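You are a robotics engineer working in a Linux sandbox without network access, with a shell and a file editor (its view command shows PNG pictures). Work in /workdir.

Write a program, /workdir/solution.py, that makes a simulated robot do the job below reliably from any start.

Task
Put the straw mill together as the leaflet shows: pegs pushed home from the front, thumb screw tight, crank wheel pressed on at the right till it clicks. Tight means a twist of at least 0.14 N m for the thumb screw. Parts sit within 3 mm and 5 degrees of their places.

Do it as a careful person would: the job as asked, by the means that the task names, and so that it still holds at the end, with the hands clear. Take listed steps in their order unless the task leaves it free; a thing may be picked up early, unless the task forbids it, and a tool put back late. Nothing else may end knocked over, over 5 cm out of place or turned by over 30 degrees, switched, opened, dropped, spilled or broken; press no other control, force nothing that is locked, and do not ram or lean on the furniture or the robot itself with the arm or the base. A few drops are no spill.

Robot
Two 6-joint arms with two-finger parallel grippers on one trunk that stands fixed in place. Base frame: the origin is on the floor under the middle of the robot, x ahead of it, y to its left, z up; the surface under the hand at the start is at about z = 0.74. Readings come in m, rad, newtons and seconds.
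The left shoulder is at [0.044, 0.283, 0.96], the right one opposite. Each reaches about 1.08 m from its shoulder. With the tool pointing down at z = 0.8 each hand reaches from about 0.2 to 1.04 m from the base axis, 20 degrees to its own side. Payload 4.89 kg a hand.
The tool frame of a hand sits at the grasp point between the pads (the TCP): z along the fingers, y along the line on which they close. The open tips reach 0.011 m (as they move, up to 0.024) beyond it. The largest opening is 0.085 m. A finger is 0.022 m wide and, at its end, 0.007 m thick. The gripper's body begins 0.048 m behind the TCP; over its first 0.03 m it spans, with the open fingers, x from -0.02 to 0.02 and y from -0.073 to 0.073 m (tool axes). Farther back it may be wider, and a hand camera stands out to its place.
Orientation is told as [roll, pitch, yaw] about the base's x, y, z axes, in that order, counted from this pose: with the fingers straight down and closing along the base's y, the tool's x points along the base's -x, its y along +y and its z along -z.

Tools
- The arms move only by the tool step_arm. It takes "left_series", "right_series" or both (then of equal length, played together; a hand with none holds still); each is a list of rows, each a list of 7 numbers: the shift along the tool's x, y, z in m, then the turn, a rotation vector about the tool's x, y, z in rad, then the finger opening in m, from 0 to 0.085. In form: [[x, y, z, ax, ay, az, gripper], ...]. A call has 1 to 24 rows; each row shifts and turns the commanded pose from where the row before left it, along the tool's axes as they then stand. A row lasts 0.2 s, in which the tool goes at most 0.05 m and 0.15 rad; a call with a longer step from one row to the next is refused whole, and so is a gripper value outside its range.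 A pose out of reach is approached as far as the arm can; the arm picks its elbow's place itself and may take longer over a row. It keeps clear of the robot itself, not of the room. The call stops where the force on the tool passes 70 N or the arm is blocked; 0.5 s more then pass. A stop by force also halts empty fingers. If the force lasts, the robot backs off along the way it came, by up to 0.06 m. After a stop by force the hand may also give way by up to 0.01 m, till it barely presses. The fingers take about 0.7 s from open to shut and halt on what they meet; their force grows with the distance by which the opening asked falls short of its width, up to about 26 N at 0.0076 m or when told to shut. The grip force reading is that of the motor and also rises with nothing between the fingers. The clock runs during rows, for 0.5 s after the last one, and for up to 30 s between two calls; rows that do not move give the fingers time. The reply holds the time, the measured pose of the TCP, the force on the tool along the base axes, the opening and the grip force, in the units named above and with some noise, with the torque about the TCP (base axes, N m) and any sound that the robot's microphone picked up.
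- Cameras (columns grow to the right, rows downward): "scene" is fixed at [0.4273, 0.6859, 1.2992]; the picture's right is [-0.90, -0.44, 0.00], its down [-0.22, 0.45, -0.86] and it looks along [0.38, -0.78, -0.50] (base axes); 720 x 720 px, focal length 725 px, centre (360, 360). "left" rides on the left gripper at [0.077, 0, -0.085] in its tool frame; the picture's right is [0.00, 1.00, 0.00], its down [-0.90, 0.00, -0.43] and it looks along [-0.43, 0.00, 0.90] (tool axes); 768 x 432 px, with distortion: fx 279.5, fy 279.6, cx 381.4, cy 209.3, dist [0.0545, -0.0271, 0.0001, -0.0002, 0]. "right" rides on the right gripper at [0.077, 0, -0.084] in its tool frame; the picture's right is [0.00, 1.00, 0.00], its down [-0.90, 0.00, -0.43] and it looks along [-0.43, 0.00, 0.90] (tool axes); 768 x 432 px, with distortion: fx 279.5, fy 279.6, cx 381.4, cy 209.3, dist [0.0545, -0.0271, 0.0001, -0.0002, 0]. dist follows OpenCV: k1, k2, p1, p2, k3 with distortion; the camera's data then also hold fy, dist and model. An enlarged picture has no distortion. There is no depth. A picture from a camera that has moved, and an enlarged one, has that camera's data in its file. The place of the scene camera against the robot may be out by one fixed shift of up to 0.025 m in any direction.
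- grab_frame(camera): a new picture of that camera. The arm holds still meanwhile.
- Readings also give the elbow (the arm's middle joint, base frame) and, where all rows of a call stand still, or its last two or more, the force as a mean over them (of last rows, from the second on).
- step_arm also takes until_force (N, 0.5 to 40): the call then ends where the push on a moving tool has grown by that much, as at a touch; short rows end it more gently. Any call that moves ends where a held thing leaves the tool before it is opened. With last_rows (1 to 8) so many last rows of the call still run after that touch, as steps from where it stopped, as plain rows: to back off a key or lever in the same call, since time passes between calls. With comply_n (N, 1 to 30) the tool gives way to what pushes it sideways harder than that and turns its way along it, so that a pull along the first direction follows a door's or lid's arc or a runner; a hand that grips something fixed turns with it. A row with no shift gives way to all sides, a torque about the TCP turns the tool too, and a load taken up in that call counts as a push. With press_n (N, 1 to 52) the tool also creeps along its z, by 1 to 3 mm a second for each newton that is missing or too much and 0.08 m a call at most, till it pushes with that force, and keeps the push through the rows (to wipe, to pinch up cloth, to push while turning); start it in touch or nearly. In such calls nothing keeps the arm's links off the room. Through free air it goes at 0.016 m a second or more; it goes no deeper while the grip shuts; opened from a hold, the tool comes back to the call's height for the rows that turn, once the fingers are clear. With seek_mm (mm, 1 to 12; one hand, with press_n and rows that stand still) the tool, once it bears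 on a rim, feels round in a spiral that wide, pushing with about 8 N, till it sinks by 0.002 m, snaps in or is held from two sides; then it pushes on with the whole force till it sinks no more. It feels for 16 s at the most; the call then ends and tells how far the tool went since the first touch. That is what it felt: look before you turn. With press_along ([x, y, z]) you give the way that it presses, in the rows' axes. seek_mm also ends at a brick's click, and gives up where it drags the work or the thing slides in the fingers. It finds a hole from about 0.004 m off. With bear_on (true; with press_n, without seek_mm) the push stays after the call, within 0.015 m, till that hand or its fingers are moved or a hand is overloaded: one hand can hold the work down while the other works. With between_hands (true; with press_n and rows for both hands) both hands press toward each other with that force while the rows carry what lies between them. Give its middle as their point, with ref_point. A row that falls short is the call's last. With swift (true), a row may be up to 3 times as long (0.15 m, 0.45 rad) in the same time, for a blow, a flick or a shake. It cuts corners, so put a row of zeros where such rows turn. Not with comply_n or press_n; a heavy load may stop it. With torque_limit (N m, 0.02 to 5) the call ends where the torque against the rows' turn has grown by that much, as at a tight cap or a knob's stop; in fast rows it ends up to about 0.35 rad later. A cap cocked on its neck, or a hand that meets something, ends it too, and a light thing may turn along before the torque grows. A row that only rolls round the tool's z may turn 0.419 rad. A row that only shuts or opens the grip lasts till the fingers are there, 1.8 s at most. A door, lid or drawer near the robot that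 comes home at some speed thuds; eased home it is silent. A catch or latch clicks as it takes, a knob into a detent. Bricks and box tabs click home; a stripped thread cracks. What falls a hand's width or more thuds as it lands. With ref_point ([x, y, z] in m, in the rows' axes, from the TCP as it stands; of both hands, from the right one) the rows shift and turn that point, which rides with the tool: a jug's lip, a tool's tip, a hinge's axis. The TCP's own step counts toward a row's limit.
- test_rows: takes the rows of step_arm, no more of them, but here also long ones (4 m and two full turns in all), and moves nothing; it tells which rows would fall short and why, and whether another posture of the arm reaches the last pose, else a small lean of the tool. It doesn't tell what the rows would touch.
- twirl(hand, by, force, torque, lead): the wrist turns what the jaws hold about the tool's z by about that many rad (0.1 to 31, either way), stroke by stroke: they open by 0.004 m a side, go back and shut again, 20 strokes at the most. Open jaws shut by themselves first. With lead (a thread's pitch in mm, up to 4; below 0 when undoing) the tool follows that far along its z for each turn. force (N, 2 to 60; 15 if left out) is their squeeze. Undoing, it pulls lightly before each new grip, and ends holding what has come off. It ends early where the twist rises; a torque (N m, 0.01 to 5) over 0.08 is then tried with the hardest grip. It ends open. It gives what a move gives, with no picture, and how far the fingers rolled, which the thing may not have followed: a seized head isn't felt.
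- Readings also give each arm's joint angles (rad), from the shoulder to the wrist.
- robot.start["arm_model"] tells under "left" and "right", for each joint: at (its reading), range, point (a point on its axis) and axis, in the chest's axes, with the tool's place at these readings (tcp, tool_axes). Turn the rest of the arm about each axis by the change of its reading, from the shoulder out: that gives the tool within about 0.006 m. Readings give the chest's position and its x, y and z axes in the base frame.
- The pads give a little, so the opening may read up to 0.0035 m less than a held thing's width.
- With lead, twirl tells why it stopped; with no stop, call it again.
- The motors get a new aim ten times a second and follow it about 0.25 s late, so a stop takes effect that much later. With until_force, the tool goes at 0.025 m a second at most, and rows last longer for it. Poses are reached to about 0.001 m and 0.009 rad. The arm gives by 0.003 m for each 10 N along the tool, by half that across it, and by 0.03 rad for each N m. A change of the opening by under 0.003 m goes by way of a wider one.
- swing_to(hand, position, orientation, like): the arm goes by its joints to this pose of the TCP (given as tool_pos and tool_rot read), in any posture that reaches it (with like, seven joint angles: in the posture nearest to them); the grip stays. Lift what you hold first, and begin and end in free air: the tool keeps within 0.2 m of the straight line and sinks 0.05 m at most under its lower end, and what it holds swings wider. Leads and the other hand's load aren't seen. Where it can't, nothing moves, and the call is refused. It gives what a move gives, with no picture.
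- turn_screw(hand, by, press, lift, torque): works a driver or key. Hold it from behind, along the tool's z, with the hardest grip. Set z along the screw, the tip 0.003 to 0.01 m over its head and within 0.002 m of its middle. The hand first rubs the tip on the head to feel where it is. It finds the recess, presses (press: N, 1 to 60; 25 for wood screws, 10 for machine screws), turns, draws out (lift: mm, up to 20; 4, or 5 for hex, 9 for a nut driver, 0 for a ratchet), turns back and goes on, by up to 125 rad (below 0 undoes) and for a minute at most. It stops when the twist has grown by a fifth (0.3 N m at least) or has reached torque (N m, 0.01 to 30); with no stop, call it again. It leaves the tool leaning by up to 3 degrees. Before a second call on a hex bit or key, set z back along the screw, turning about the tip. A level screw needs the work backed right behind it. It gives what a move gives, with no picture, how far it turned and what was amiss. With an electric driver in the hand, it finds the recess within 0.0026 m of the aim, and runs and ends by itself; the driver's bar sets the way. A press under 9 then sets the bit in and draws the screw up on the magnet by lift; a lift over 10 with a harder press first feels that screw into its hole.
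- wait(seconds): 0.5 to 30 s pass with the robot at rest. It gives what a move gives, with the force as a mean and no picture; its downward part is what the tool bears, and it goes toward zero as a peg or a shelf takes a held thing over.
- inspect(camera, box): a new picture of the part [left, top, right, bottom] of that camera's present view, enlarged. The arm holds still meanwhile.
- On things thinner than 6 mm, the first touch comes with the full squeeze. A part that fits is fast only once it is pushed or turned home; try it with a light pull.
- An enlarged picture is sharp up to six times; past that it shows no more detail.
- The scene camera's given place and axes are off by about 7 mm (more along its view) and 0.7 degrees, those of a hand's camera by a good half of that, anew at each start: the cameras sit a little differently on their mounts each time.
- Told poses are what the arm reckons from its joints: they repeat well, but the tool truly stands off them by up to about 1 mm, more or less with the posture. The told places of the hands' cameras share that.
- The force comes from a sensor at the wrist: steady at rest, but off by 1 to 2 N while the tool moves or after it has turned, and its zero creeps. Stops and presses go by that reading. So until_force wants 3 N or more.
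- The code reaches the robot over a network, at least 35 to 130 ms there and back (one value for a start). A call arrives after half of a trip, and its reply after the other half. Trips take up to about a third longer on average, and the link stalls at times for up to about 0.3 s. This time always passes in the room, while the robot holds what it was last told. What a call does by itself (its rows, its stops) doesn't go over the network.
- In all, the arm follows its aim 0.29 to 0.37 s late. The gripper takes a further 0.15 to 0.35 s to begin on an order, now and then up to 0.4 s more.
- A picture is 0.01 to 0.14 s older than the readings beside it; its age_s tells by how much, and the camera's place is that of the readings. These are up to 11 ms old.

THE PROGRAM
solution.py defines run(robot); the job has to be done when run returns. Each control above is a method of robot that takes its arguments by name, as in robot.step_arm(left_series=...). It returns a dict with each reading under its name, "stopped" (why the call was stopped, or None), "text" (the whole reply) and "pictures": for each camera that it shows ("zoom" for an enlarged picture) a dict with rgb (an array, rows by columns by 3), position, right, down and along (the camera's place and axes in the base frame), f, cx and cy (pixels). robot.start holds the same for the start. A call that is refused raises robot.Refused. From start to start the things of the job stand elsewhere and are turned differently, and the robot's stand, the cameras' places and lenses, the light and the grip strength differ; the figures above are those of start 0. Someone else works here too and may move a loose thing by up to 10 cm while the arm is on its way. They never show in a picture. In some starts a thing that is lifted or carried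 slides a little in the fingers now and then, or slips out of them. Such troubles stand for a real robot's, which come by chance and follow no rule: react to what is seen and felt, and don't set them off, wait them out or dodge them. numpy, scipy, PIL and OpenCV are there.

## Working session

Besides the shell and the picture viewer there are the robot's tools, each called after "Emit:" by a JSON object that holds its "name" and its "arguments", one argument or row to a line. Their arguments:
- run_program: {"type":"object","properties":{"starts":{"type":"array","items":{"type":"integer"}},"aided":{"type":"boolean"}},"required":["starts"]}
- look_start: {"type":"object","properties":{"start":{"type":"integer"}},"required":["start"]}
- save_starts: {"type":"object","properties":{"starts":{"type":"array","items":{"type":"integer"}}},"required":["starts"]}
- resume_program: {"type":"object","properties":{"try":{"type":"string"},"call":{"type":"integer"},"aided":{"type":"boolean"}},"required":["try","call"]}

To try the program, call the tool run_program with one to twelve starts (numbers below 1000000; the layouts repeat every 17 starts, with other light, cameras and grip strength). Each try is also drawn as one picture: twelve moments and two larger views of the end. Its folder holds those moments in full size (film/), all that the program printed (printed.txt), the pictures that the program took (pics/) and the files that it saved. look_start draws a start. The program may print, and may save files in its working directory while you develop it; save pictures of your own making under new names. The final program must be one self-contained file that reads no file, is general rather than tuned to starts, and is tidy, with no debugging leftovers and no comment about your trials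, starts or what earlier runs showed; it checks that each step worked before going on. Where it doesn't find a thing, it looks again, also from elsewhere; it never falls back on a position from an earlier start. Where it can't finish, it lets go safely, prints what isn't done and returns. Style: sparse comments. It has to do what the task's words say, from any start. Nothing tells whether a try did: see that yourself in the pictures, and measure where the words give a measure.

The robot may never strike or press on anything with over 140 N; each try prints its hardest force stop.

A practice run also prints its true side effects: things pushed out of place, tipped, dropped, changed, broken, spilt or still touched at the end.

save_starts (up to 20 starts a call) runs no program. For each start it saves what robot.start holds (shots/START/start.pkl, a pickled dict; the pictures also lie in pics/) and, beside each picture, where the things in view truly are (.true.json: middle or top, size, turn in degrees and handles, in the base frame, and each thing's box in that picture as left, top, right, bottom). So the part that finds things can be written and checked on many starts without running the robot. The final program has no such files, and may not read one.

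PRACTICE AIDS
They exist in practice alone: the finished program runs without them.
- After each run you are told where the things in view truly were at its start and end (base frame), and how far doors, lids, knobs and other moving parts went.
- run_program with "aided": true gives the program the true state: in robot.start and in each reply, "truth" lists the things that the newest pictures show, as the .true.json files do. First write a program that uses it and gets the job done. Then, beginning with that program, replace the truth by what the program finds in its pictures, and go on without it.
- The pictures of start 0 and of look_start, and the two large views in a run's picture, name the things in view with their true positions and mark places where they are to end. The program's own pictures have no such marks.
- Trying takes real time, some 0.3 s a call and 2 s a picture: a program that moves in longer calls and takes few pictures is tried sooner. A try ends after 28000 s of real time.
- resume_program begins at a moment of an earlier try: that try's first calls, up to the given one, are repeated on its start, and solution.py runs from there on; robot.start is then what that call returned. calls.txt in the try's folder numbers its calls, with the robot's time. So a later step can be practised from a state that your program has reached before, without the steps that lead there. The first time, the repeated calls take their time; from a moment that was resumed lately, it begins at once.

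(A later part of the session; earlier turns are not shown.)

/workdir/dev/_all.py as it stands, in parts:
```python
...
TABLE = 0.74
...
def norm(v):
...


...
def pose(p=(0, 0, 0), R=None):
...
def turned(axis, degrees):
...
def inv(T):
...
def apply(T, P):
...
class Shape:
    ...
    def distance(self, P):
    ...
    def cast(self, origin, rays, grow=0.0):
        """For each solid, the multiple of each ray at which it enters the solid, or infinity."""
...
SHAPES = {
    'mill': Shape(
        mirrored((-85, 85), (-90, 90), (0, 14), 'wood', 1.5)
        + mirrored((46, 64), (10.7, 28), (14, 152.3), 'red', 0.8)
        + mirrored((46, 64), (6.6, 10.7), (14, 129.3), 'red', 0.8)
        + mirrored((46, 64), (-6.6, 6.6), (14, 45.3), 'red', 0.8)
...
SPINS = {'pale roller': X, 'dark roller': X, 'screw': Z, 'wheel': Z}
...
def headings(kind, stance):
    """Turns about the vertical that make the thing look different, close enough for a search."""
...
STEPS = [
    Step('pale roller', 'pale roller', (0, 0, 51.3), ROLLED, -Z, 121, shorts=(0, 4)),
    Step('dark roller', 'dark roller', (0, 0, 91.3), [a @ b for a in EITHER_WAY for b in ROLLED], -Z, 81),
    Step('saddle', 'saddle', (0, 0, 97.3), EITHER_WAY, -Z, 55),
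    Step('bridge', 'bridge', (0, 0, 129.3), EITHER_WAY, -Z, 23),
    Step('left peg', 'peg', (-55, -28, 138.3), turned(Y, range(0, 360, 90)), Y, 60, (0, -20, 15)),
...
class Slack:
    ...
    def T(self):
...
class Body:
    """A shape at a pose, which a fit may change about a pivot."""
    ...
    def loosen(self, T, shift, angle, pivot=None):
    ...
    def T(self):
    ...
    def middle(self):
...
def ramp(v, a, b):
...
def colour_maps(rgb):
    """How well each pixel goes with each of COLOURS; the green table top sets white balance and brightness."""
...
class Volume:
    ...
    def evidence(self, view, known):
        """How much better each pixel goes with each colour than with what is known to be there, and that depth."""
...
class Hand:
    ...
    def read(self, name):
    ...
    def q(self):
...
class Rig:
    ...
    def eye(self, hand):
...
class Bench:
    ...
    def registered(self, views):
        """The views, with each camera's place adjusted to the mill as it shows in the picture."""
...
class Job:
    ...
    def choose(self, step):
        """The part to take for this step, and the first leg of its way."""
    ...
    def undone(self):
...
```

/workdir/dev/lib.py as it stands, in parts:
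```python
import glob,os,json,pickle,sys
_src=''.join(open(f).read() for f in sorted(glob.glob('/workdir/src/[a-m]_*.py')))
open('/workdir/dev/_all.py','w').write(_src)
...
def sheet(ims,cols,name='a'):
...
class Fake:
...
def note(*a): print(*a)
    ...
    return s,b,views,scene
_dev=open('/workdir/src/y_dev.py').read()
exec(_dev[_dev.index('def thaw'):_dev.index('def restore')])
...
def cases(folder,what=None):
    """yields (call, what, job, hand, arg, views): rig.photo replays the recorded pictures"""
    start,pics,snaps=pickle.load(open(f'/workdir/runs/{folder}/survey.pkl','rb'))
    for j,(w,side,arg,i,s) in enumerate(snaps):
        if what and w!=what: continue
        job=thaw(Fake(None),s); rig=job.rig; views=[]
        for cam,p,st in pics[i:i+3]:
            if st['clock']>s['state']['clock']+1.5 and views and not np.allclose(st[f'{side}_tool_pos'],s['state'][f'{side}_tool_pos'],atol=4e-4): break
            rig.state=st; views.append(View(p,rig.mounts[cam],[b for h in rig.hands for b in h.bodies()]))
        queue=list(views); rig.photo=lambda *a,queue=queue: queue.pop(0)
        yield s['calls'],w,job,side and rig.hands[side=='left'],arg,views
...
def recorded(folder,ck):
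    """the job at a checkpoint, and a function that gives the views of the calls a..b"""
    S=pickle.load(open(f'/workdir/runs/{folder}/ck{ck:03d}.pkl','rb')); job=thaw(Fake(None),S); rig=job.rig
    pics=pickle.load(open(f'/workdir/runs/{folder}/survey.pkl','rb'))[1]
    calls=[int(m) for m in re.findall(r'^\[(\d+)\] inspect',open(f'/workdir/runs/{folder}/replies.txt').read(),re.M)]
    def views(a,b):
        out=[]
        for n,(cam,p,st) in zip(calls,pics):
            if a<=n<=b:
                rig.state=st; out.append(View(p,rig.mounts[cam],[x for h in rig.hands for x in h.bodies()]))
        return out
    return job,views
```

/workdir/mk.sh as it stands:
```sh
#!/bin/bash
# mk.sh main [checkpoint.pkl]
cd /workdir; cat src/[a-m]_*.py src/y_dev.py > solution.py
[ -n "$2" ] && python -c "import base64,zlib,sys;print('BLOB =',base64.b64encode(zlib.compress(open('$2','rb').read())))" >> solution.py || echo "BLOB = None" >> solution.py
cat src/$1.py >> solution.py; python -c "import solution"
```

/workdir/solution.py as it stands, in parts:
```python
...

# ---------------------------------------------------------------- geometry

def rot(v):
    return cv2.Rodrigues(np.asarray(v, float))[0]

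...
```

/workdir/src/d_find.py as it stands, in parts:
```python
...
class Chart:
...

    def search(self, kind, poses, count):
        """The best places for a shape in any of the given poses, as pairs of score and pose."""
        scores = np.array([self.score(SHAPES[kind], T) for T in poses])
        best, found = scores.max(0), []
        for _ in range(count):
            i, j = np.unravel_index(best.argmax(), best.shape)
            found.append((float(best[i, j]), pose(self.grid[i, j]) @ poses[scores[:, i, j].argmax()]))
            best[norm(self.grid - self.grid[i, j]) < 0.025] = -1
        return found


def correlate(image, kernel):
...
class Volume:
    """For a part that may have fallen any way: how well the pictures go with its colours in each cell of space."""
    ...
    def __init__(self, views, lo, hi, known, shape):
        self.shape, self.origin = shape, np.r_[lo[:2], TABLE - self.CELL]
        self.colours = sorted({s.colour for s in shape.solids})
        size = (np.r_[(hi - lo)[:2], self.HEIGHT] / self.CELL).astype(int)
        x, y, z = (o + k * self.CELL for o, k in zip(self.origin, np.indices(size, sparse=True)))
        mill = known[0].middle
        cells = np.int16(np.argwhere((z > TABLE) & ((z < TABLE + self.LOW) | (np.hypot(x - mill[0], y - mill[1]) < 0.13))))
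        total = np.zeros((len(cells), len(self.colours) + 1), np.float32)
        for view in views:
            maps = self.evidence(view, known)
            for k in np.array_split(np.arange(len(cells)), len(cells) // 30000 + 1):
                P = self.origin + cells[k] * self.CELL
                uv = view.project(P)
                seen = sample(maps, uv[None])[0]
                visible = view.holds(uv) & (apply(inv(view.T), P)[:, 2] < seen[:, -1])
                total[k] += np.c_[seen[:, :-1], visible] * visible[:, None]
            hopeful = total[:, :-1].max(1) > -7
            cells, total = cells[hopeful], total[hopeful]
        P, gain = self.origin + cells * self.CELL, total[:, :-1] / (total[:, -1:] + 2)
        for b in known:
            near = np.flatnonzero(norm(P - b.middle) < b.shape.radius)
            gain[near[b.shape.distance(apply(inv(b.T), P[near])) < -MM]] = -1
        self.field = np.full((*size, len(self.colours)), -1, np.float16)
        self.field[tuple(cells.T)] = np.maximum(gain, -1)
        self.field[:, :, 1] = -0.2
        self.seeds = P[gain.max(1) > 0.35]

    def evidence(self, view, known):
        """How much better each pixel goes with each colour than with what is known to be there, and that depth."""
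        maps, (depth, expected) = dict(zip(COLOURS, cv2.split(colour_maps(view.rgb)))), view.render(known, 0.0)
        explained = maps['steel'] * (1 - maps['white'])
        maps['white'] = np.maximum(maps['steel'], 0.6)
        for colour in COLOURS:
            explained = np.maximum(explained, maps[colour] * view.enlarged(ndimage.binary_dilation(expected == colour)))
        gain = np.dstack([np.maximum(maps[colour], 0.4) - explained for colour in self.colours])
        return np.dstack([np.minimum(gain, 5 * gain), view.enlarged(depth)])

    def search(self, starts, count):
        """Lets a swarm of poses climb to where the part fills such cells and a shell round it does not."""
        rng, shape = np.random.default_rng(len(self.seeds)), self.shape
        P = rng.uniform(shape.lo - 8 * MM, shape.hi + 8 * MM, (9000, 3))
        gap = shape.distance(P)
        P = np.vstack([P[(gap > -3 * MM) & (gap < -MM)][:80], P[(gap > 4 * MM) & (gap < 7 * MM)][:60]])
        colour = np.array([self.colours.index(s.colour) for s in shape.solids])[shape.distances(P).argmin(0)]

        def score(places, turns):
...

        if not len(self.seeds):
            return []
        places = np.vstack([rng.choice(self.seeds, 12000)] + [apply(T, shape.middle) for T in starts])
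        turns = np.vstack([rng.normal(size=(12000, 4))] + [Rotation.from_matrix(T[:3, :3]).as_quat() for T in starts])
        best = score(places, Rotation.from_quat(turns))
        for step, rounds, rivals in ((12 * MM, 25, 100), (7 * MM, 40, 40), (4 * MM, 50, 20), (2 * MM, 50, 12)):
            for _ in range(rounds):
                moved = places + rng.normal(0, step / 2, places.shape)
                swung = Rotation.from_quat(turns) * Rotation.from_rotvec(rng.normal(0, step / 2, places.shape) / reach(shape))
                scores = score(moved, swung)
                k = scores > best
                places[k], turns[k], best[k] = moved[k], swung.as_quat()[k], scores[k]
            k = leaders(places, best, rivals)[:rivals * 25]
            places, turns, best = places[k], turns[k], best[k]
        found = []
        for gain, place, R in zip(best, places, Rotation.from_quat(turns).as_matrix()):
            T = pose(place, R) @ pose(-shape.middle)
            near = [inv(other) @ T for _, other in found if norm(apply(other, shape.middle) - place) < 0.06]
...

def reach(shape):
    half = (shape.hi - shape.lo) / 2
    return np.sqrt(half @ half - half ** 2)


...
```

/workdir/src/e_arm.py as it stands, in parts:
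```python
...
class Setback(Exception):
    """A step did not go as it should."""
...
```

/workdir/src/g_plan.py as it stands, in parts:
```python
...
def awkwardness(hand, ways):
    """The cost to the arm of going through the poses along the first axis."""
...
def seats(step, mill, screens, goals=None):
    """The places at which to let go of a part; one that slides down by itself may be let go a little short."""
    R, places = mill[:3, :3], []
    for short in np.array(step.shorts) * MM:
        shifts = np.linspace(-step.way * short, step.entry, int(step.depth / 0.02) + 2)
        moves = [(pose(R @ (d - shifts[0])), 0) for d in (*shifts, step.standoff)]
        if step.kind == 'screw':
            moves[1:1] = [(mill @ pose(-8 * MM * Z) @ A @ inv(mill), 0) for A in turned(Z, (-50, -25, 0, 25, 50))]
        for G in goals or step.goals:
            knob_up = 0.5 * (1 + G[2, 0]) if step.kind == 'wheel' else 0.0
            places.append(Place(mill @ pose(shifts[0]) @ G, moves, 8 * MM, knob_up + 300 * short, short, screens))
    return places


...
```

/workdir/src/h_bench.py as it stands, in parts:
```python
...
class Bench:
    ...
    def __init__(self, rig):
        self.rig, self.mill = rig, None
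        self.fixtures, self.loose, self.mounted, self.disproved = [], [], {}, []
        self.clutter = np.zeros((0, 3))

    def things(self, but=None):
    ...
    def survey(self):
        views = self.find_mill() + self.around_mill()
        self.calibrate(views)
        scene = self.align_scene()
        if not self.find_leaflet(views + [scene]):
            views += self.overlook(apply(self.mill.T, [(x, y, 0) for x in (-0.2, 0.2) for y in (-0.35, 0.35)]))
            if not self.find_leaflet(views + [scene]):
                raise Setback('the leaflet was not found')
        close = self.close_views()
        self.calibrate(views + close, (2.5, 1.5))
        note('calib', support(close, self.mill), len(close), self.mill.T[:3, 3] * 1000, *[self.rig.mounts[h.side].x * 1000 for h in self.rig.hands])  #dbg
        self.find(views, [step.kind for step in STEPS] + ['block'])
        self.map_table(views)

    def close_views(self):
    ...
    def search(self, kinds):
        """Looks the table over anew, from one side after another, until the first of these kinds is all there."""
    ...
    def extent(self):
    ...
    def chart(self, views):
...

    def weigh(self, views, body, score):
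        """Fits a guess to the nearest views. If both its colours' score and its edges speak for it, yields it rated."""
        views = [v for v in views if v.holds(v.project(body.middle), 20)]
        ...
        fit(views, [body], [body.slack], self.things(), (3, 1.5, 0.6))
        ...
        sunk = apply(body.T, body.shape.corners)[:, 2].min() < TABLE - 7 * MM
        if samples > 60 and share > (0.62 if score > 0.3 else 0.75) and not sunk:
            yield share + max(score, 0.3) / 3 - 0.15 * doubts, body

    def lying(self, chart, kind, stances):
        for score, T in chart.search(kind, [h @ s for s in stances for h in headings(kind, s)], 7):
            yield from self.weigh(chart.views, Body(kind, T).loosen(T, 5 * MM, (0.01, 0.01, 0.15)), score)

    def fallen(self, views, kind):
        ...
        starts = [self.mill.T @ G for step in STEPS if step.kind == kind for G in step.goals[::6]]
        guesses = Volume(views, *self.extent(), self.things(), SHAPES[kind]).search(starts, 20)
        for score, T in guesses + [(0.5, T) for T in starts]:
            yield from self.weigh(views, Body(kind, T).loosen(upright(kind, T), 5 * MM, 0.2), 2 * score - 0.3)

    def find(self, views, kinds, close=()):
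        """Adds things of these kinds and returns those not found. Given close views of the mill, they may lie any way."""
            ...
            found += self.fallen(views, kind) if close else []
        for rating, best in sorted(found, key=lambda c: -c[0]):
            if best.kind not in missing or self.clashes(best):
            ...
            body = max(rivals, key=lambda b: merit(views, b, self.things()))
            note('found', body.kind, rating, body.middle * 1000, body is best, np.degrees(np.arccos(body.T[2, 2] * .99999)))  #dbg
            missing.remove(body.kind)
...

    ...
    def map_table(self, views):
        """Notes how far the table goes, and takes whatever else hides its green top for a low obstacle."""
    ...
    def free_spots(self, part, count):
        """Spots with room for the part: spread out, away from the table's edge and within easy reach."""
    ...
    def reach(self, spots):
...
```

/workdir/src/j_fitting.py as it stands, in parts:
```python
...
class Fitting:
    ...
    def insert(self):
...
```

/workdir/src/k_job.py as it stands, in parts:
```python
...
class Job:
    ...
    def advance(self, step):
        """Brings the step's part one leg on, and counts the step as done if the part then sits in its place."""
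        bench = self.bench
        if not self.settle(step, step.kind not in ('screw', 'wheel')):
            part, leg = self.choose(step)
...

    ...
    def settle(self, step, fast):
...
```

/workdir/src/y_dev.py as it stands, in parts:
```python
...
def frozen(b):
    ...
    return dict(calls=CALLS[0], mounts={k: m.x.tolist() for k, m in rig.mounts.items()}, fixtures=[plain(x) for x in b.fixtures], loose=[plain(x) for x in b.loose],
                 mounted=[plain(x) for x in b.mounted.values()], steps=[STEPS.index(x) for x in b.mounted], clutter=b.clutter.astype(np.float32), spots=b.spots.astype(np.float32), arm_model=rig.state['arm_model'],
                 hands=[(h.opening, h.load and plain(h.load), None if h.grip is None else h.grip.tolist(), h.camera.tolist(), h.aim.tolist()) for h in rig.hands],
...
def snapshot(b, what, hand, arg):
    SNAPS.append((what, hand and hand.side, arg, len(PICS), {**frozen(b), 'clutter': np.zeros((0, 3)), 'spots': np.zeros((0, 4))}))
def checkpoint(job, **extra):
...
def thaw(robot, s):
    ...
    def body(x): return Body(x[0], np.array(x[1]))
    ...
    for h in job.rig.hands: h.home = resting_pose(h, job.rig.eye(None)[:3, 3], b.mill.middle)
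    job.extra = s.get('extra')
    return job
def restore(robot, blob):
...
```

```bash
cd /workdir && python - <<'E'
p='src/g_plan.py'; s=open(p).read()
s=s.replace("""            knob_up = 0.5 * (1 + G[2, 0]) if step.kind == 'wheel' else 0.0
""","""            knob_up = 5 * ramp(G[2, 0], -1, -0.97) + 0.5 * (1 + G[2, 0]) if step.kind == 'wheel' else 0.0
""")
open(p,'w').write(s)
E
cd dev; cat > p9.py <<'E'
from lib import *
import lib
lib.note=lambda *a:None
for lay in eval(sys.argv[1]):
    job=thaw(Fake(None),pickle.load(open(f'lay/{lay}.pkl','rb'))); b=job.bench; M=b.mill.T; st=STEPS[-1]
    for s in STEPS[:-1]:
        b.loose.remove([q for q in b.loose if q.kind==s.kind][0]); b.mounted[s]=Body(s.kind,M@(pose(-.0077*Z) if s.kind=='screw' else np.eye(4))@s.goals[0])
    txt=''; t=time.time()
    for k in range(4):
        part,leg=job.choose(st); p,q=part.T@leg.grip,leg.target.T@leg.grip
        txt+=f" {leg.hand.side[0]}{leg.cost:.1f} {np.degrees(np.arccos(-p[2,2]*.99999)):.0f}/{np.degrees(np.arccos(-q[2,2]*.99999)):.0f}"+('' if leg.target.seat else str(leg.target.T[:3,3]))
        part.loosen(leg.target.T,0,0)
        if leg.target.seat: break
    W=inv(M)@part.T; print(lay,txt,f'knob {np.degrees(np.arctan2(W[1,0],-W[2,0])):.0f} {time.time()-t:.0f}s',flush=True)
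E
export OMP_NUM_THREADS=1; (python p9.py 'range(0,17,2)' > o1.txt &); python p9.py 'range(1,17,2)' > o2.txt; sleep 3; cat o1.txt o2.txt
```

```text
0  r4.0 40/52 knob 0 2s
2  r3.9 40/52 knob -0 1s
4  r3.9 40/52 knob 0 1s
6  r3.8 40/52 knob -0 1s
8  r4.0 40/50 knob 0 1s
10  r3.9 40/52 knob -0 1s
12  r4.0 40/50 knob -0 2s
14  r4.1 40/52 knob 0 1s
16  r4.0 40/50 knob -0 1s
1  r3.9 40/52 knob 0 2s
3  r4.2 40/52 knob -0 2s
5  r3.8 40/52 knob -0 1s
7  r3.9 40/52 knob -0 1s
9  r7.3 30/60[0.33 0.03 0.77] l1.6 20/20 knob 0 8s
11  r4.0 40/50 knob -0 1s
13  r3.9 40/52 knob -0 2s
15  r3.9 40/52 knob 0 2s
```

```bash
cd /workdir && cat > mkfinal.sh <<'E'
#!/bin/bash
cd /workdir; python - <<'P'
import glob,re
s=''.join(l for f in sorted(glob.glob('src/[a-m]_*.py')) for l in open(f) if '#dbg' not in l)
s=re.sub(r'\n+# ------', '\n\n\n# ------', s); s=re.sub(r'\n{4,}','\n\n\n',s)
open('solution.py','w').write(s)
import ast,collections
t=ast.parse(s); words=collections.Counter(re.findall(r'\w+',s))
names={n.name for n in ast.walk(t) if isinstance(n,(ast.FunctionDef,ast.ClassDef))}|{n.id for n in ast.walk(t) if isinstance(n,ast.Name) and isinstance(n.ctx,ast.Store)}|{n.attr for n in ast.walk(t) if isinstance(n,ast.Attribute) and isinstance(n.ctx,ast.Store)}|{n.arg for n in ast.walk(t) if isinstance(n,ast.arg)}
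print('once:',[n for n in names if words[n]<2])
loads={n.attr for n in ast.walk(t) if isinstance(n,ast.Attribute) and isinstance(n.ctx,ast.Load)}
print('attr never read:',{n.attr for n in ast.walk(t) if isinstance(n,ast.Attribute) and isinstance(n.ctx,ast.Store)}-loads)
for f in ast.walk(t):
    if isinstance(f,ast.FunctionDef):
        st={n.id for n in ast.walk(f) if isinstance(n,ast.Name) and isinstance(n.ctx,ast.Store)}|{a.arg for a in f.args.args}
        ld={n.id for n in ast.walk(f) if isinstance(n,ast.Name) and isinstance(n.ctx,ast.Load)}
        if st-ld-{'_','self'}: print(f.name,st-ld-{'_','self'})
print('long:',[(i+1,len(l)) for i,l in enumerate(s.split('\n')) if len(l)>120])
P
python -c "import solution"; wc solution.py
E
./mkfinal.sh; grep -n "#" solution.py | grep -v -e "-------"
```

```text
once: ['run', 'rating']
attr never read: set()
contours {'eye', 'pitch'}
find {'rating'}
advance {'bench'}
long: [(662, 124), (690, 123), (743, 126), (885, 123), (1220, 125), (1282, 121), (1565, 122), (1606, 125), (1621, 124), (1631, 124), (1849, 125), (1941, 124)]
  2131  13019 104869 solution.py
230:# The mill's axes: x to its right, y to its back, z up from the table.
297:# How each thing can lie, the usual way first.
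1116:# The frames in which the fingers close along y, the width, the height of the spot gripped,
1117:# its shifts along x, the tool's leans about y, and how far the tips go past the spot.
```

```bash
cd /workdir && for n in 662 690 743 885 1220 1282 1565 1606 1621 1631 1849 1941; do sed -n ${n}p solution.py; done
```

```text
            total += correlate(colours[colour], contrast * mask) - correlate(colours[0], 0.5 * inside * mask / inside.sum())
        cells = np.int16(np.argwhere((z > TABLE) & ((z < TABLE + self.LOW) | (np.hypot(x - mill[0], y - mill[1]) < 0.13))))
                swung = Rotation.from_quat(turns) * Rotation.from_rotvec(rng.normal(0, step / 2, places.shape) / reach(shape))
        return pose(self.shoulder + (w3 + self.length * z) * self.mirror, R), self.shoulder + np.array(links) * self.mirror
            blind = np.any([b.shape.cast(apply(inv(b.T), middle), sights @ b.T[:3, :3]).min(0) < 1 for b in self.screens], 0)
            gaps, back = min(((shape.distance(local + back * Z), back) for back in self.BACKS), key=lambda g: g[0].min())
        """Adds things of these kinds and returns those not found. Given close views of the mill, they may lie any way."""
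        cost = np.where(room > 0.012, 2 * self.reach(spots) + norm(spots - part.middle) - 8 * np.minimum(room, 0.04), np.inf)
        for spot, stance, heading in itertools.product(self.free_spots(part, count), stances, turned(Z, range(0, 360, 30))):
        spins = turned(Z, range(360) if part.kind in SPINS else (0, 180)) + turned(Y, (90, 180, 270)) * (part.kind == 'peg')
        self.first, self.last = (s * 0.1 * len(list(itertools.takewhile(free, s * np.arange(0.1, 6, 0.1)))) for s in (-1, 1))
            raise Setback(f'no way was found to bring the {step.name} to its place' if parts else f'no {step.kind} is seen')
```

```bash
cd /workdir && python - <<'E'
import sys; sys.path.insert(0,'dev')
def sub(p,a,b):
    p='src/'+p; s=open(p).read(); assert s.count(a)==1,(p,a,s.count(a)); open(p,'w').write(s.replace(a,b))
sub('d_find.py',"""            total += correlate(colours[colour], contrast * mask) - correlate(colours[0], 0.5 * inside * mask / inside.sum())
""","""            total += correlate(colours[colour], contrast * mask)
            total -= correlate(colours[0], 0.5 * inside * mask / inside.sum())
""")
sub('d_find.py',"""        mill = known[0].middle
        cells = np.int16(np.argwhere((z > TABLE) & ((z < TABLE + self.LOW) | (np.hypot(x - mill[0], y - mill[1]) < 0.13))))
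""","""        at_mill = np.hypot(x - known[0].middle[0], y - known[0].middle[1]) < 0.13
        cells = np.int16(np.argwhere((z > TABLE) & ((z < TABLE + self.LOW) | at_mill)))
""")
sub('d_find.py',"""                moved = places + rng.normal(0, step / 2, places.shape)
                swung = Rotation.from_quat(turns) * Rotation.from_rotvec(rng.normal(0, step / 2, places.shape) / reach(shape))
""","""                shifts, swings = rng.normal(0, step / 2, (2, *places.shape))
                moved, swung = places + shifts, Rotation.from_quat(turns) * Rotation.from_rotvec(swings / levers(shape))
""")
sub('d_find.py',"def reach(shape):","def levers(shape):")
sub('e_arm.py',"""        return pose(self.shoulder + (w3 + self.length * z) * self.mirror, R), self.shoulder + np.array(links) * self.mirror
""","""        tool = pose(self.shoulder + (w3 + self.length * z) * self.mirror, R)
        return tool, self.shoulder + np.array(links) * self.mirror
""")
sub('g_plan.py',"""            blind = np.any([b.shape.cast(apply(inv(b.T), middle), sights @ b.T[:3, :3]).min(0) < 1 for b in self.screens], 0)
            row[usable] = awkwardness(hand, ways) + lean[usable] ** 2 + 1.5 * blind + self.cost
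""","""            hidden = [b.shape.cast(apply(inv(b.T), middle), sights @ b.T[:3, :3]).min(0) < 1 for b in self.screens]
            row[usable] = awkwardness(hand, ways) + lean[usable] ** 2 + 1.5 * np.any(hidden, 0) + self.cost
""")
sub('g_plan.py',"""            gaps, back = min(((shape.distance(local + back * Z), back) for back in self.BACKS), key=lambda g: g[0].min())
""","""            gaps, back = min(((shape.distance(local + b * Z), b) for b in self.BACKS), key=lambda g: g[0].min())
""")
sub('h_bench.py','''"""Adds things of these kinds and returns those not found. Given close views of the mill, they may lie any way."""''',
'''"""Adds things of these kinds and returns those not found. With close views, they may lie any way."""''')
sub('h_bench.py',"""        cost = np.where(room > 0.012, 2 * self.reach(spots) + norm(spots - part.middle) - 8 * np.minimum(room, 0.04), np.inf)
""","""        cost = 2 * self.reach(spots) + norm(spots - part.middle) - 8 * np.minimum(room, 0.04)
        cost[room <= 0.012] = np.inf
""")
sub('h_bench.py',"""        for spot, stance, heading in itertools.product(self.free_spots(part, count), stances, turned(Z, range(0, 360, 30))):
            T = pose(spot - apply(heading @ stance, part.shape.middle) * [1, 1, 0]) @ heading @ stance
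""","""        attitudes = [h @ s for s in stances for h in turned(Z, range(0, 360, 30))]
        for spot, A in itertools.product(self.free_spots(part, count), attitudes):
            T = pose(spot - apply(A, part.shape.middle) * [1, 1, 0]) @ A
""")
sub('h_bench.py',"""        spins = turned(Z, range(360) if part.kind in SPINS else (0, 180)) + turned(Y, (90, 180, 270)) * (part.kind == 'peg')
""","""        spins = turned(Z, range(360) if part.kind in SPINS else (0, 180))
        spins += turned(Y, (90, 180, 270) if part.kind == 'peg' else ())
""")
sub('j_fitting.py',"""        self.first, self.last = (s * 0.1 * len(list(itertools.takewhile(free, s * np.arange(0.1, 6, 0.1)))) for s in (-1, 1))
""","""        self.first, self.last = ([0.0, *itertools.takewhile(free, s * np.arange(0.1, 6, 0.1))][-1] for s in (-1, 1))
""")
sub('k_job.py',"""            raise Setback(f'no way was found to bring the {step.name} to its place' if parts else f'no {step.kind} is seen')
""","""            raise Setback(f'no way was found to bring the {step.name} in' if parts else f'no {step.kind} is seen')
""")
sub('k_job.py',"""        bench = self.bench
        if not self.settle(step, step""","""        if not self.settle(step, step""")
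sub('h_bench.py',"for rating, best in sorted(","for _, best in sorted(")
sub('h_bench.py',"note('found', body.kind, rating,","note('found', body.kind, float(_),")
# scenery
sub('h_bench.py',"""        self.clutter = np.zeros((0, 3))
""","""        self.clutter = self.scenery = np.zeros((0, 3))
""")
sub('h_bench.py',"""        self.find(views, [step.kind for step in STEPS] + ['block'])
        self.map_table(views)
""","""        missing = self.find(views, [step.kind for step in STEPS] + ['block'])
        self.map_table(views)
        if not missing:
            self.scenery = self.clutter
""")
sub('h_bench.py',"""    def weigh(self, views""","""    def foreign(self, points):
        \"\"\"Whether the places lie on things that are known not to belong to the kit.\"\"\"
        return cKDTree(self.scenery[:, :2]).query(points[..., :2], distance_upper_bound=0.01)[0] < np.inf

    def weigh(self, views""")
sub('h_bench.py',"""        if samples > 60 and share > (0.62 if score > 0.3 else 0.75) and not sunk:
""","""        needed = 0.85 if self.foreign(body.middle) else 0.62 if score > 0.3 else 0.75
        if samples > 60 and share > needed and not sunk:
""")
sub('h_bench.py',"""        for score, T in chart.search(kind, [h @ s for s in stances for h in headings(kind, s)], 7):
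""","""        poses = [h @ s for s in stances for h in headings(kind, s)]
        for score, T in chart.search(kind, poses, 7, -0.5 * self.foreign(chart.grid)):
""")
sub('h_bench.py',"""        guesses = Volume(views, *self.extent(), self.things(), SHAPES[kind]).search(starts, 20)
""","""        volume = Volume(views, *self.extent(), self.things(), SHAPES[kind])
        guesses = volume.search(volume.likely[~self.foreign(volume.likely)], starts, 20)
""")
sub('d_find.py',"def search(self, kind, poses, count):","def search(self, kind, poses, count, prior=0.0):")
sub('d_find.py',"best, found = scores.max(0), []","best, found = scores.max(0) + prior, []")
sub('d_find.py',"self.seeds = P[gain","self.likely = P[gain")
sub('d_find.py',"def search(self, starts, count):","def search(self, seeds, starts, count):")
s=open('src/d_find.py').read().replace('self.seeds','seeds'); open('src/d_find.py','w').write(s)
sub('y_dev.py',"clutter=b.clutter.astype(np.float32),","clutter=b.clutter.astype(np.float32), scenery=b.scenery.astype(np.float32),")
sub('y_dev.py',"'clutter': np.zeros((0, 3)),","'clutter': np.zeros((0, 3)), 'scenery': np.zeros((0, 3)),")
sub('y_dev.py',"    job.extra = s.get('extra')\n","    job.extra = s.get('extra'); b.scenery = s.get('scenery', b.scenery)\n")
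s=open('dev/lib.py').read()
s=s.replace("""job=thaw(Fake(None),S); rig=job.rig
    pics=""","""job=thaw(Fake(None),S); rig=job.rig
    job.bench.scenery=pickle.load(open(sorted(glob.glob(f'/workdir/runs/{folder}/ck*.pkl'))[0],'rb'))['clutter']
    pics=""").replace("""            job=thaw(Fake(None),s); rig=job.rig; views=[]
            for cam,p,st in pics[n:e]:""","""            job=thaw(Fake(None),s); rig=job.rig; views=[]
            job.bench.scenery=pickle.load(open(sorted(glob.glob(os.path.dirname(d)+'/ck*.pkl'))[0],'rb'))['clutter']
            for cam,p,st in pics[n:e]:""")
open('dev/lib.py','w').write(s)
E
cd dev; export OMP_NUM_THREADS=1; (python d3.py "[('025_start47',53,71,90,'pale roller')]" > o1.txt 2>&1 &); python d3.py "[('025_start52',54,71,90,'pale roller')]"; sleep 4; cat o1.txt
```

```text
lying 0.76 1168 0.35 [-212.   -3.   25.] tilt 3 low 3 False
lying 0.29 1093 0.23 [-218.   -2.   16.] tilt 1 low -5 False
lying 0.23 1070 0.25 [-177.  -11.   22.] tilt 1 low 1 False
lying 0.23 669 0.25 [-190.  258.   13.] tilt 0 low -7 False
lying 0.23 980 0.21 [-221.   26.   25.] tilt 0 low 5 True
lying 0.15 1245 0.26 [-152.   25.   14.] tilt 0 low -6 False
lying 0.15 974 0.32 [-192.   30.   13.] tilt 0 low -7 True
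fallen 0.78 1834 -0.65 [-212.   -3.   27.] tilt 6 low 2 False
fallen 0.37 842 -0.23 [480.  43.  26.] tilt 8 low 4 False
fallen 0.37 843 -0.08 [498.  41.  30.] tilt 17 low -3 False
fallen 0.37 836 -0.19 [481.  47.  22.] tilt 9 low -2 False
fallen 0.36 842 -0.06 [500.  45.  24.] tilt 10 low -4 False
fallen 0.36 836 -0.12 [487.  43.  26.] tilt 2 low 6 False
fallen 0.34 1460 -0.61 [-188.   -5.   51.] tilt 50 low -9 False
seat 0.19 897 0.00 [10.  9. 44.] tilt 54 low 21 False
lying 0.47 353 0.18 [-199.  152.   19.] tilt 0 low -1 True
lying 0.35 880 0.20 [158. 218.  21.] tilt 0 low 1 False
lying 0.30 660 0.20 [-149.  227.   22.] tilt 1 low 2 False
lying 0.30 568 0.20 [-186.  274.   19.] tilt 1 low -1 False
lying 0.29 560 0.21 [64. 31. 11.] tilt 0 low -8 True
lying 0.26 770 0.19 [-134.  215.   21.] tilt 1 low 2 False
lying 0.21 869 0.20 [193. 246.  20.] tilt 0 low 1 False
fallen 0.29 979 -1.22 [56.  8. 84.] tilt 82 low 12 True
fallen 0.27 829 -1.34 [15. 58. 36.] tilt 45 low -19 True
fallen 0.27 1020 -1.15 [57.  9. 86.] tilt 69 low 17 True
fallen 0.24 1159 -1.33 [10. 50. 36.] tilt 66 low -33 True
fallen 0.23 961 -1.35 [ 13. -38.  35.] tilt 9 low 11 True
fallen 0.23 930 -1.21 [56.  1. 83.] tilt 63 low 17 True
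fallen 0.22 955 0.70 [10.  1. 44.] tilt 5 low 22 False
seat 0.22 961 0.00 [10. -1. 47.] tilt 54 low 26 False
```

```bash
cd /workdir/dev && export OMP_NUM_THREADS=1; cat > d5.py <<'E'
from lib import *
folder,ck,m,e,kind=eval(sys.argv[1])
job,views=recorded(folder,ck); b=job.bench
V=b.registered(views(m+1,e)); ims=[]
vol=Volume.__new__(Volume); vol.colours=['pale','steel']
for v in V[0:7:2]:
    ev=vol.evidence(v,b.things()); cm=colour_maps(v.rgb)
    g=ev[...,0]; im=np.dstack([0*g,g.clip(0,1)*255,(-g).clip(0,2)*127])
    ims+=[cv2.resize(np.uint8(x),None,fx=.55,fy=.55) for x in (v.rgb[...,::-1],cm[...,[3,4,5]]*255,im)]
sheet(ims,3)
E
python d5.py "('025_start47',53,71,90,'pale roller')"
```

```text
(no output)
```

View /workdir/views/a.png

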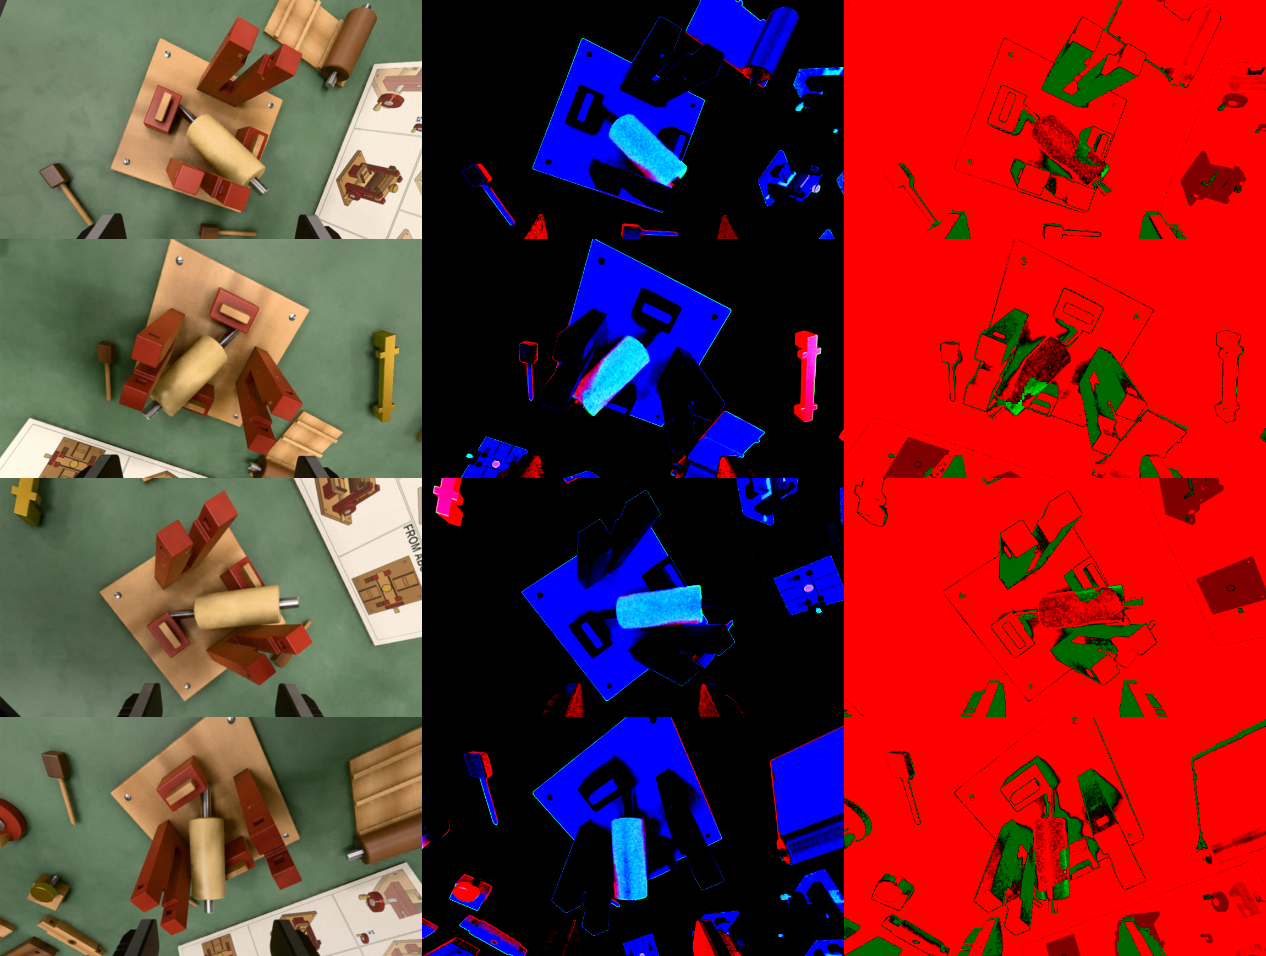

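```bash
cd /workdir && python - <<'E'
def sub(p,a,b):
    p='src/'+p; s=open(p).read(); assert s.count(a)==1,(p,a,s.count(a)); open(p,'w').write(s.replace(a,b))
sub('d_find.py',"""        maps['white'] = np.maximum(maps['steel'], 0.6)
""","""        maps['white'] = np.maximum(maps['steel'], 0.6)
        if self.shape.solids[0].colour == 'pale':
            pale = np.minimum(2 * maps['pale'], 1)
            maps.update(pale=np.maximum(pale, 0.85 * maps['wood']), wood=maps['wood'] * (1 - 0.7 * pale))
""")
E
cd dev; export OMP_NUM_THREADS=1; (python d3.py "[('025_start47',53,71,90,'pale roller')]" > o1.txt 2>&1 &); python d3.py "[('025_start52',54,71,90,'pale roller')]" | grep fallen | head -3; sleep 4; grep fallen o1.txt | head -3
```

```text
fallen 0.79 1837 0.57 [-212.   -3.   27.] tilt 11 low 2 False
fallen 0.78 1835 0.59 [-212.   -3.   27.] tilt 8 low 2 False
fallen 0.78 1833 0.55 [-212.   -3.   27.] tilt 12 low 2 False
fallen 0.87 1372 0.35 [15. 15. 58.] tilt 33 low 14 False
fallen 0.87 1369 0.35 [15. 15. 58.] tilt 33 low 14 False
fallen 0.86 1373 0.36 [15. 15. 58.] tilt 33 low 15 False
```

```bash
cd /workdir/dev && export OMP_NUM_THREADS=1; cat > d6.py <<'E'
from lib import *
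folder,ck,m,e,kind=eval(sys.argv[1])
job,views=recorded(folder,ck); b=job.bench
wide,close=views(ck+1,m),b.registered(views(m+1,e))
print(b.find(wide,[kind],close)); b.map_table(wide)
try: job.choose(job.undone()[0])
except Setback as e: print(e)
E
(python d6.py "('025_start47',53,71,90,'pale roller')" > o1.txt 2>&1 &); python d6.py "('025_start52',54,71,90,'pale roller')"; sleep 20; cat o1.txt
```

```text
found pale roller 0.9885514974594116 [837.5  130.41 766.93] False 10.75684800987827
[]
plan pale roller right 7.391288757324219 seat 0.004 [21.    5.05 15.55] 40.0 0.0
found pale roller 0.9871196746826172 [854.91 -96.27 799.23] False 33.154138758828374
[]
plan pale roller right 15.817827224731445 [ 691.37 -436.15  760.  ] None [-69.65   4.32  16.14] 12.0 0.0
```

```bash
cd /workdir && ./mk.sh probe9 && echo "SEED, TILT, SHARE, COUNT, DROPS = 2, False, (0.05,0.6), 5, [s.name for s in STEPS]" >> solution.py
```

```text
(no output)
```

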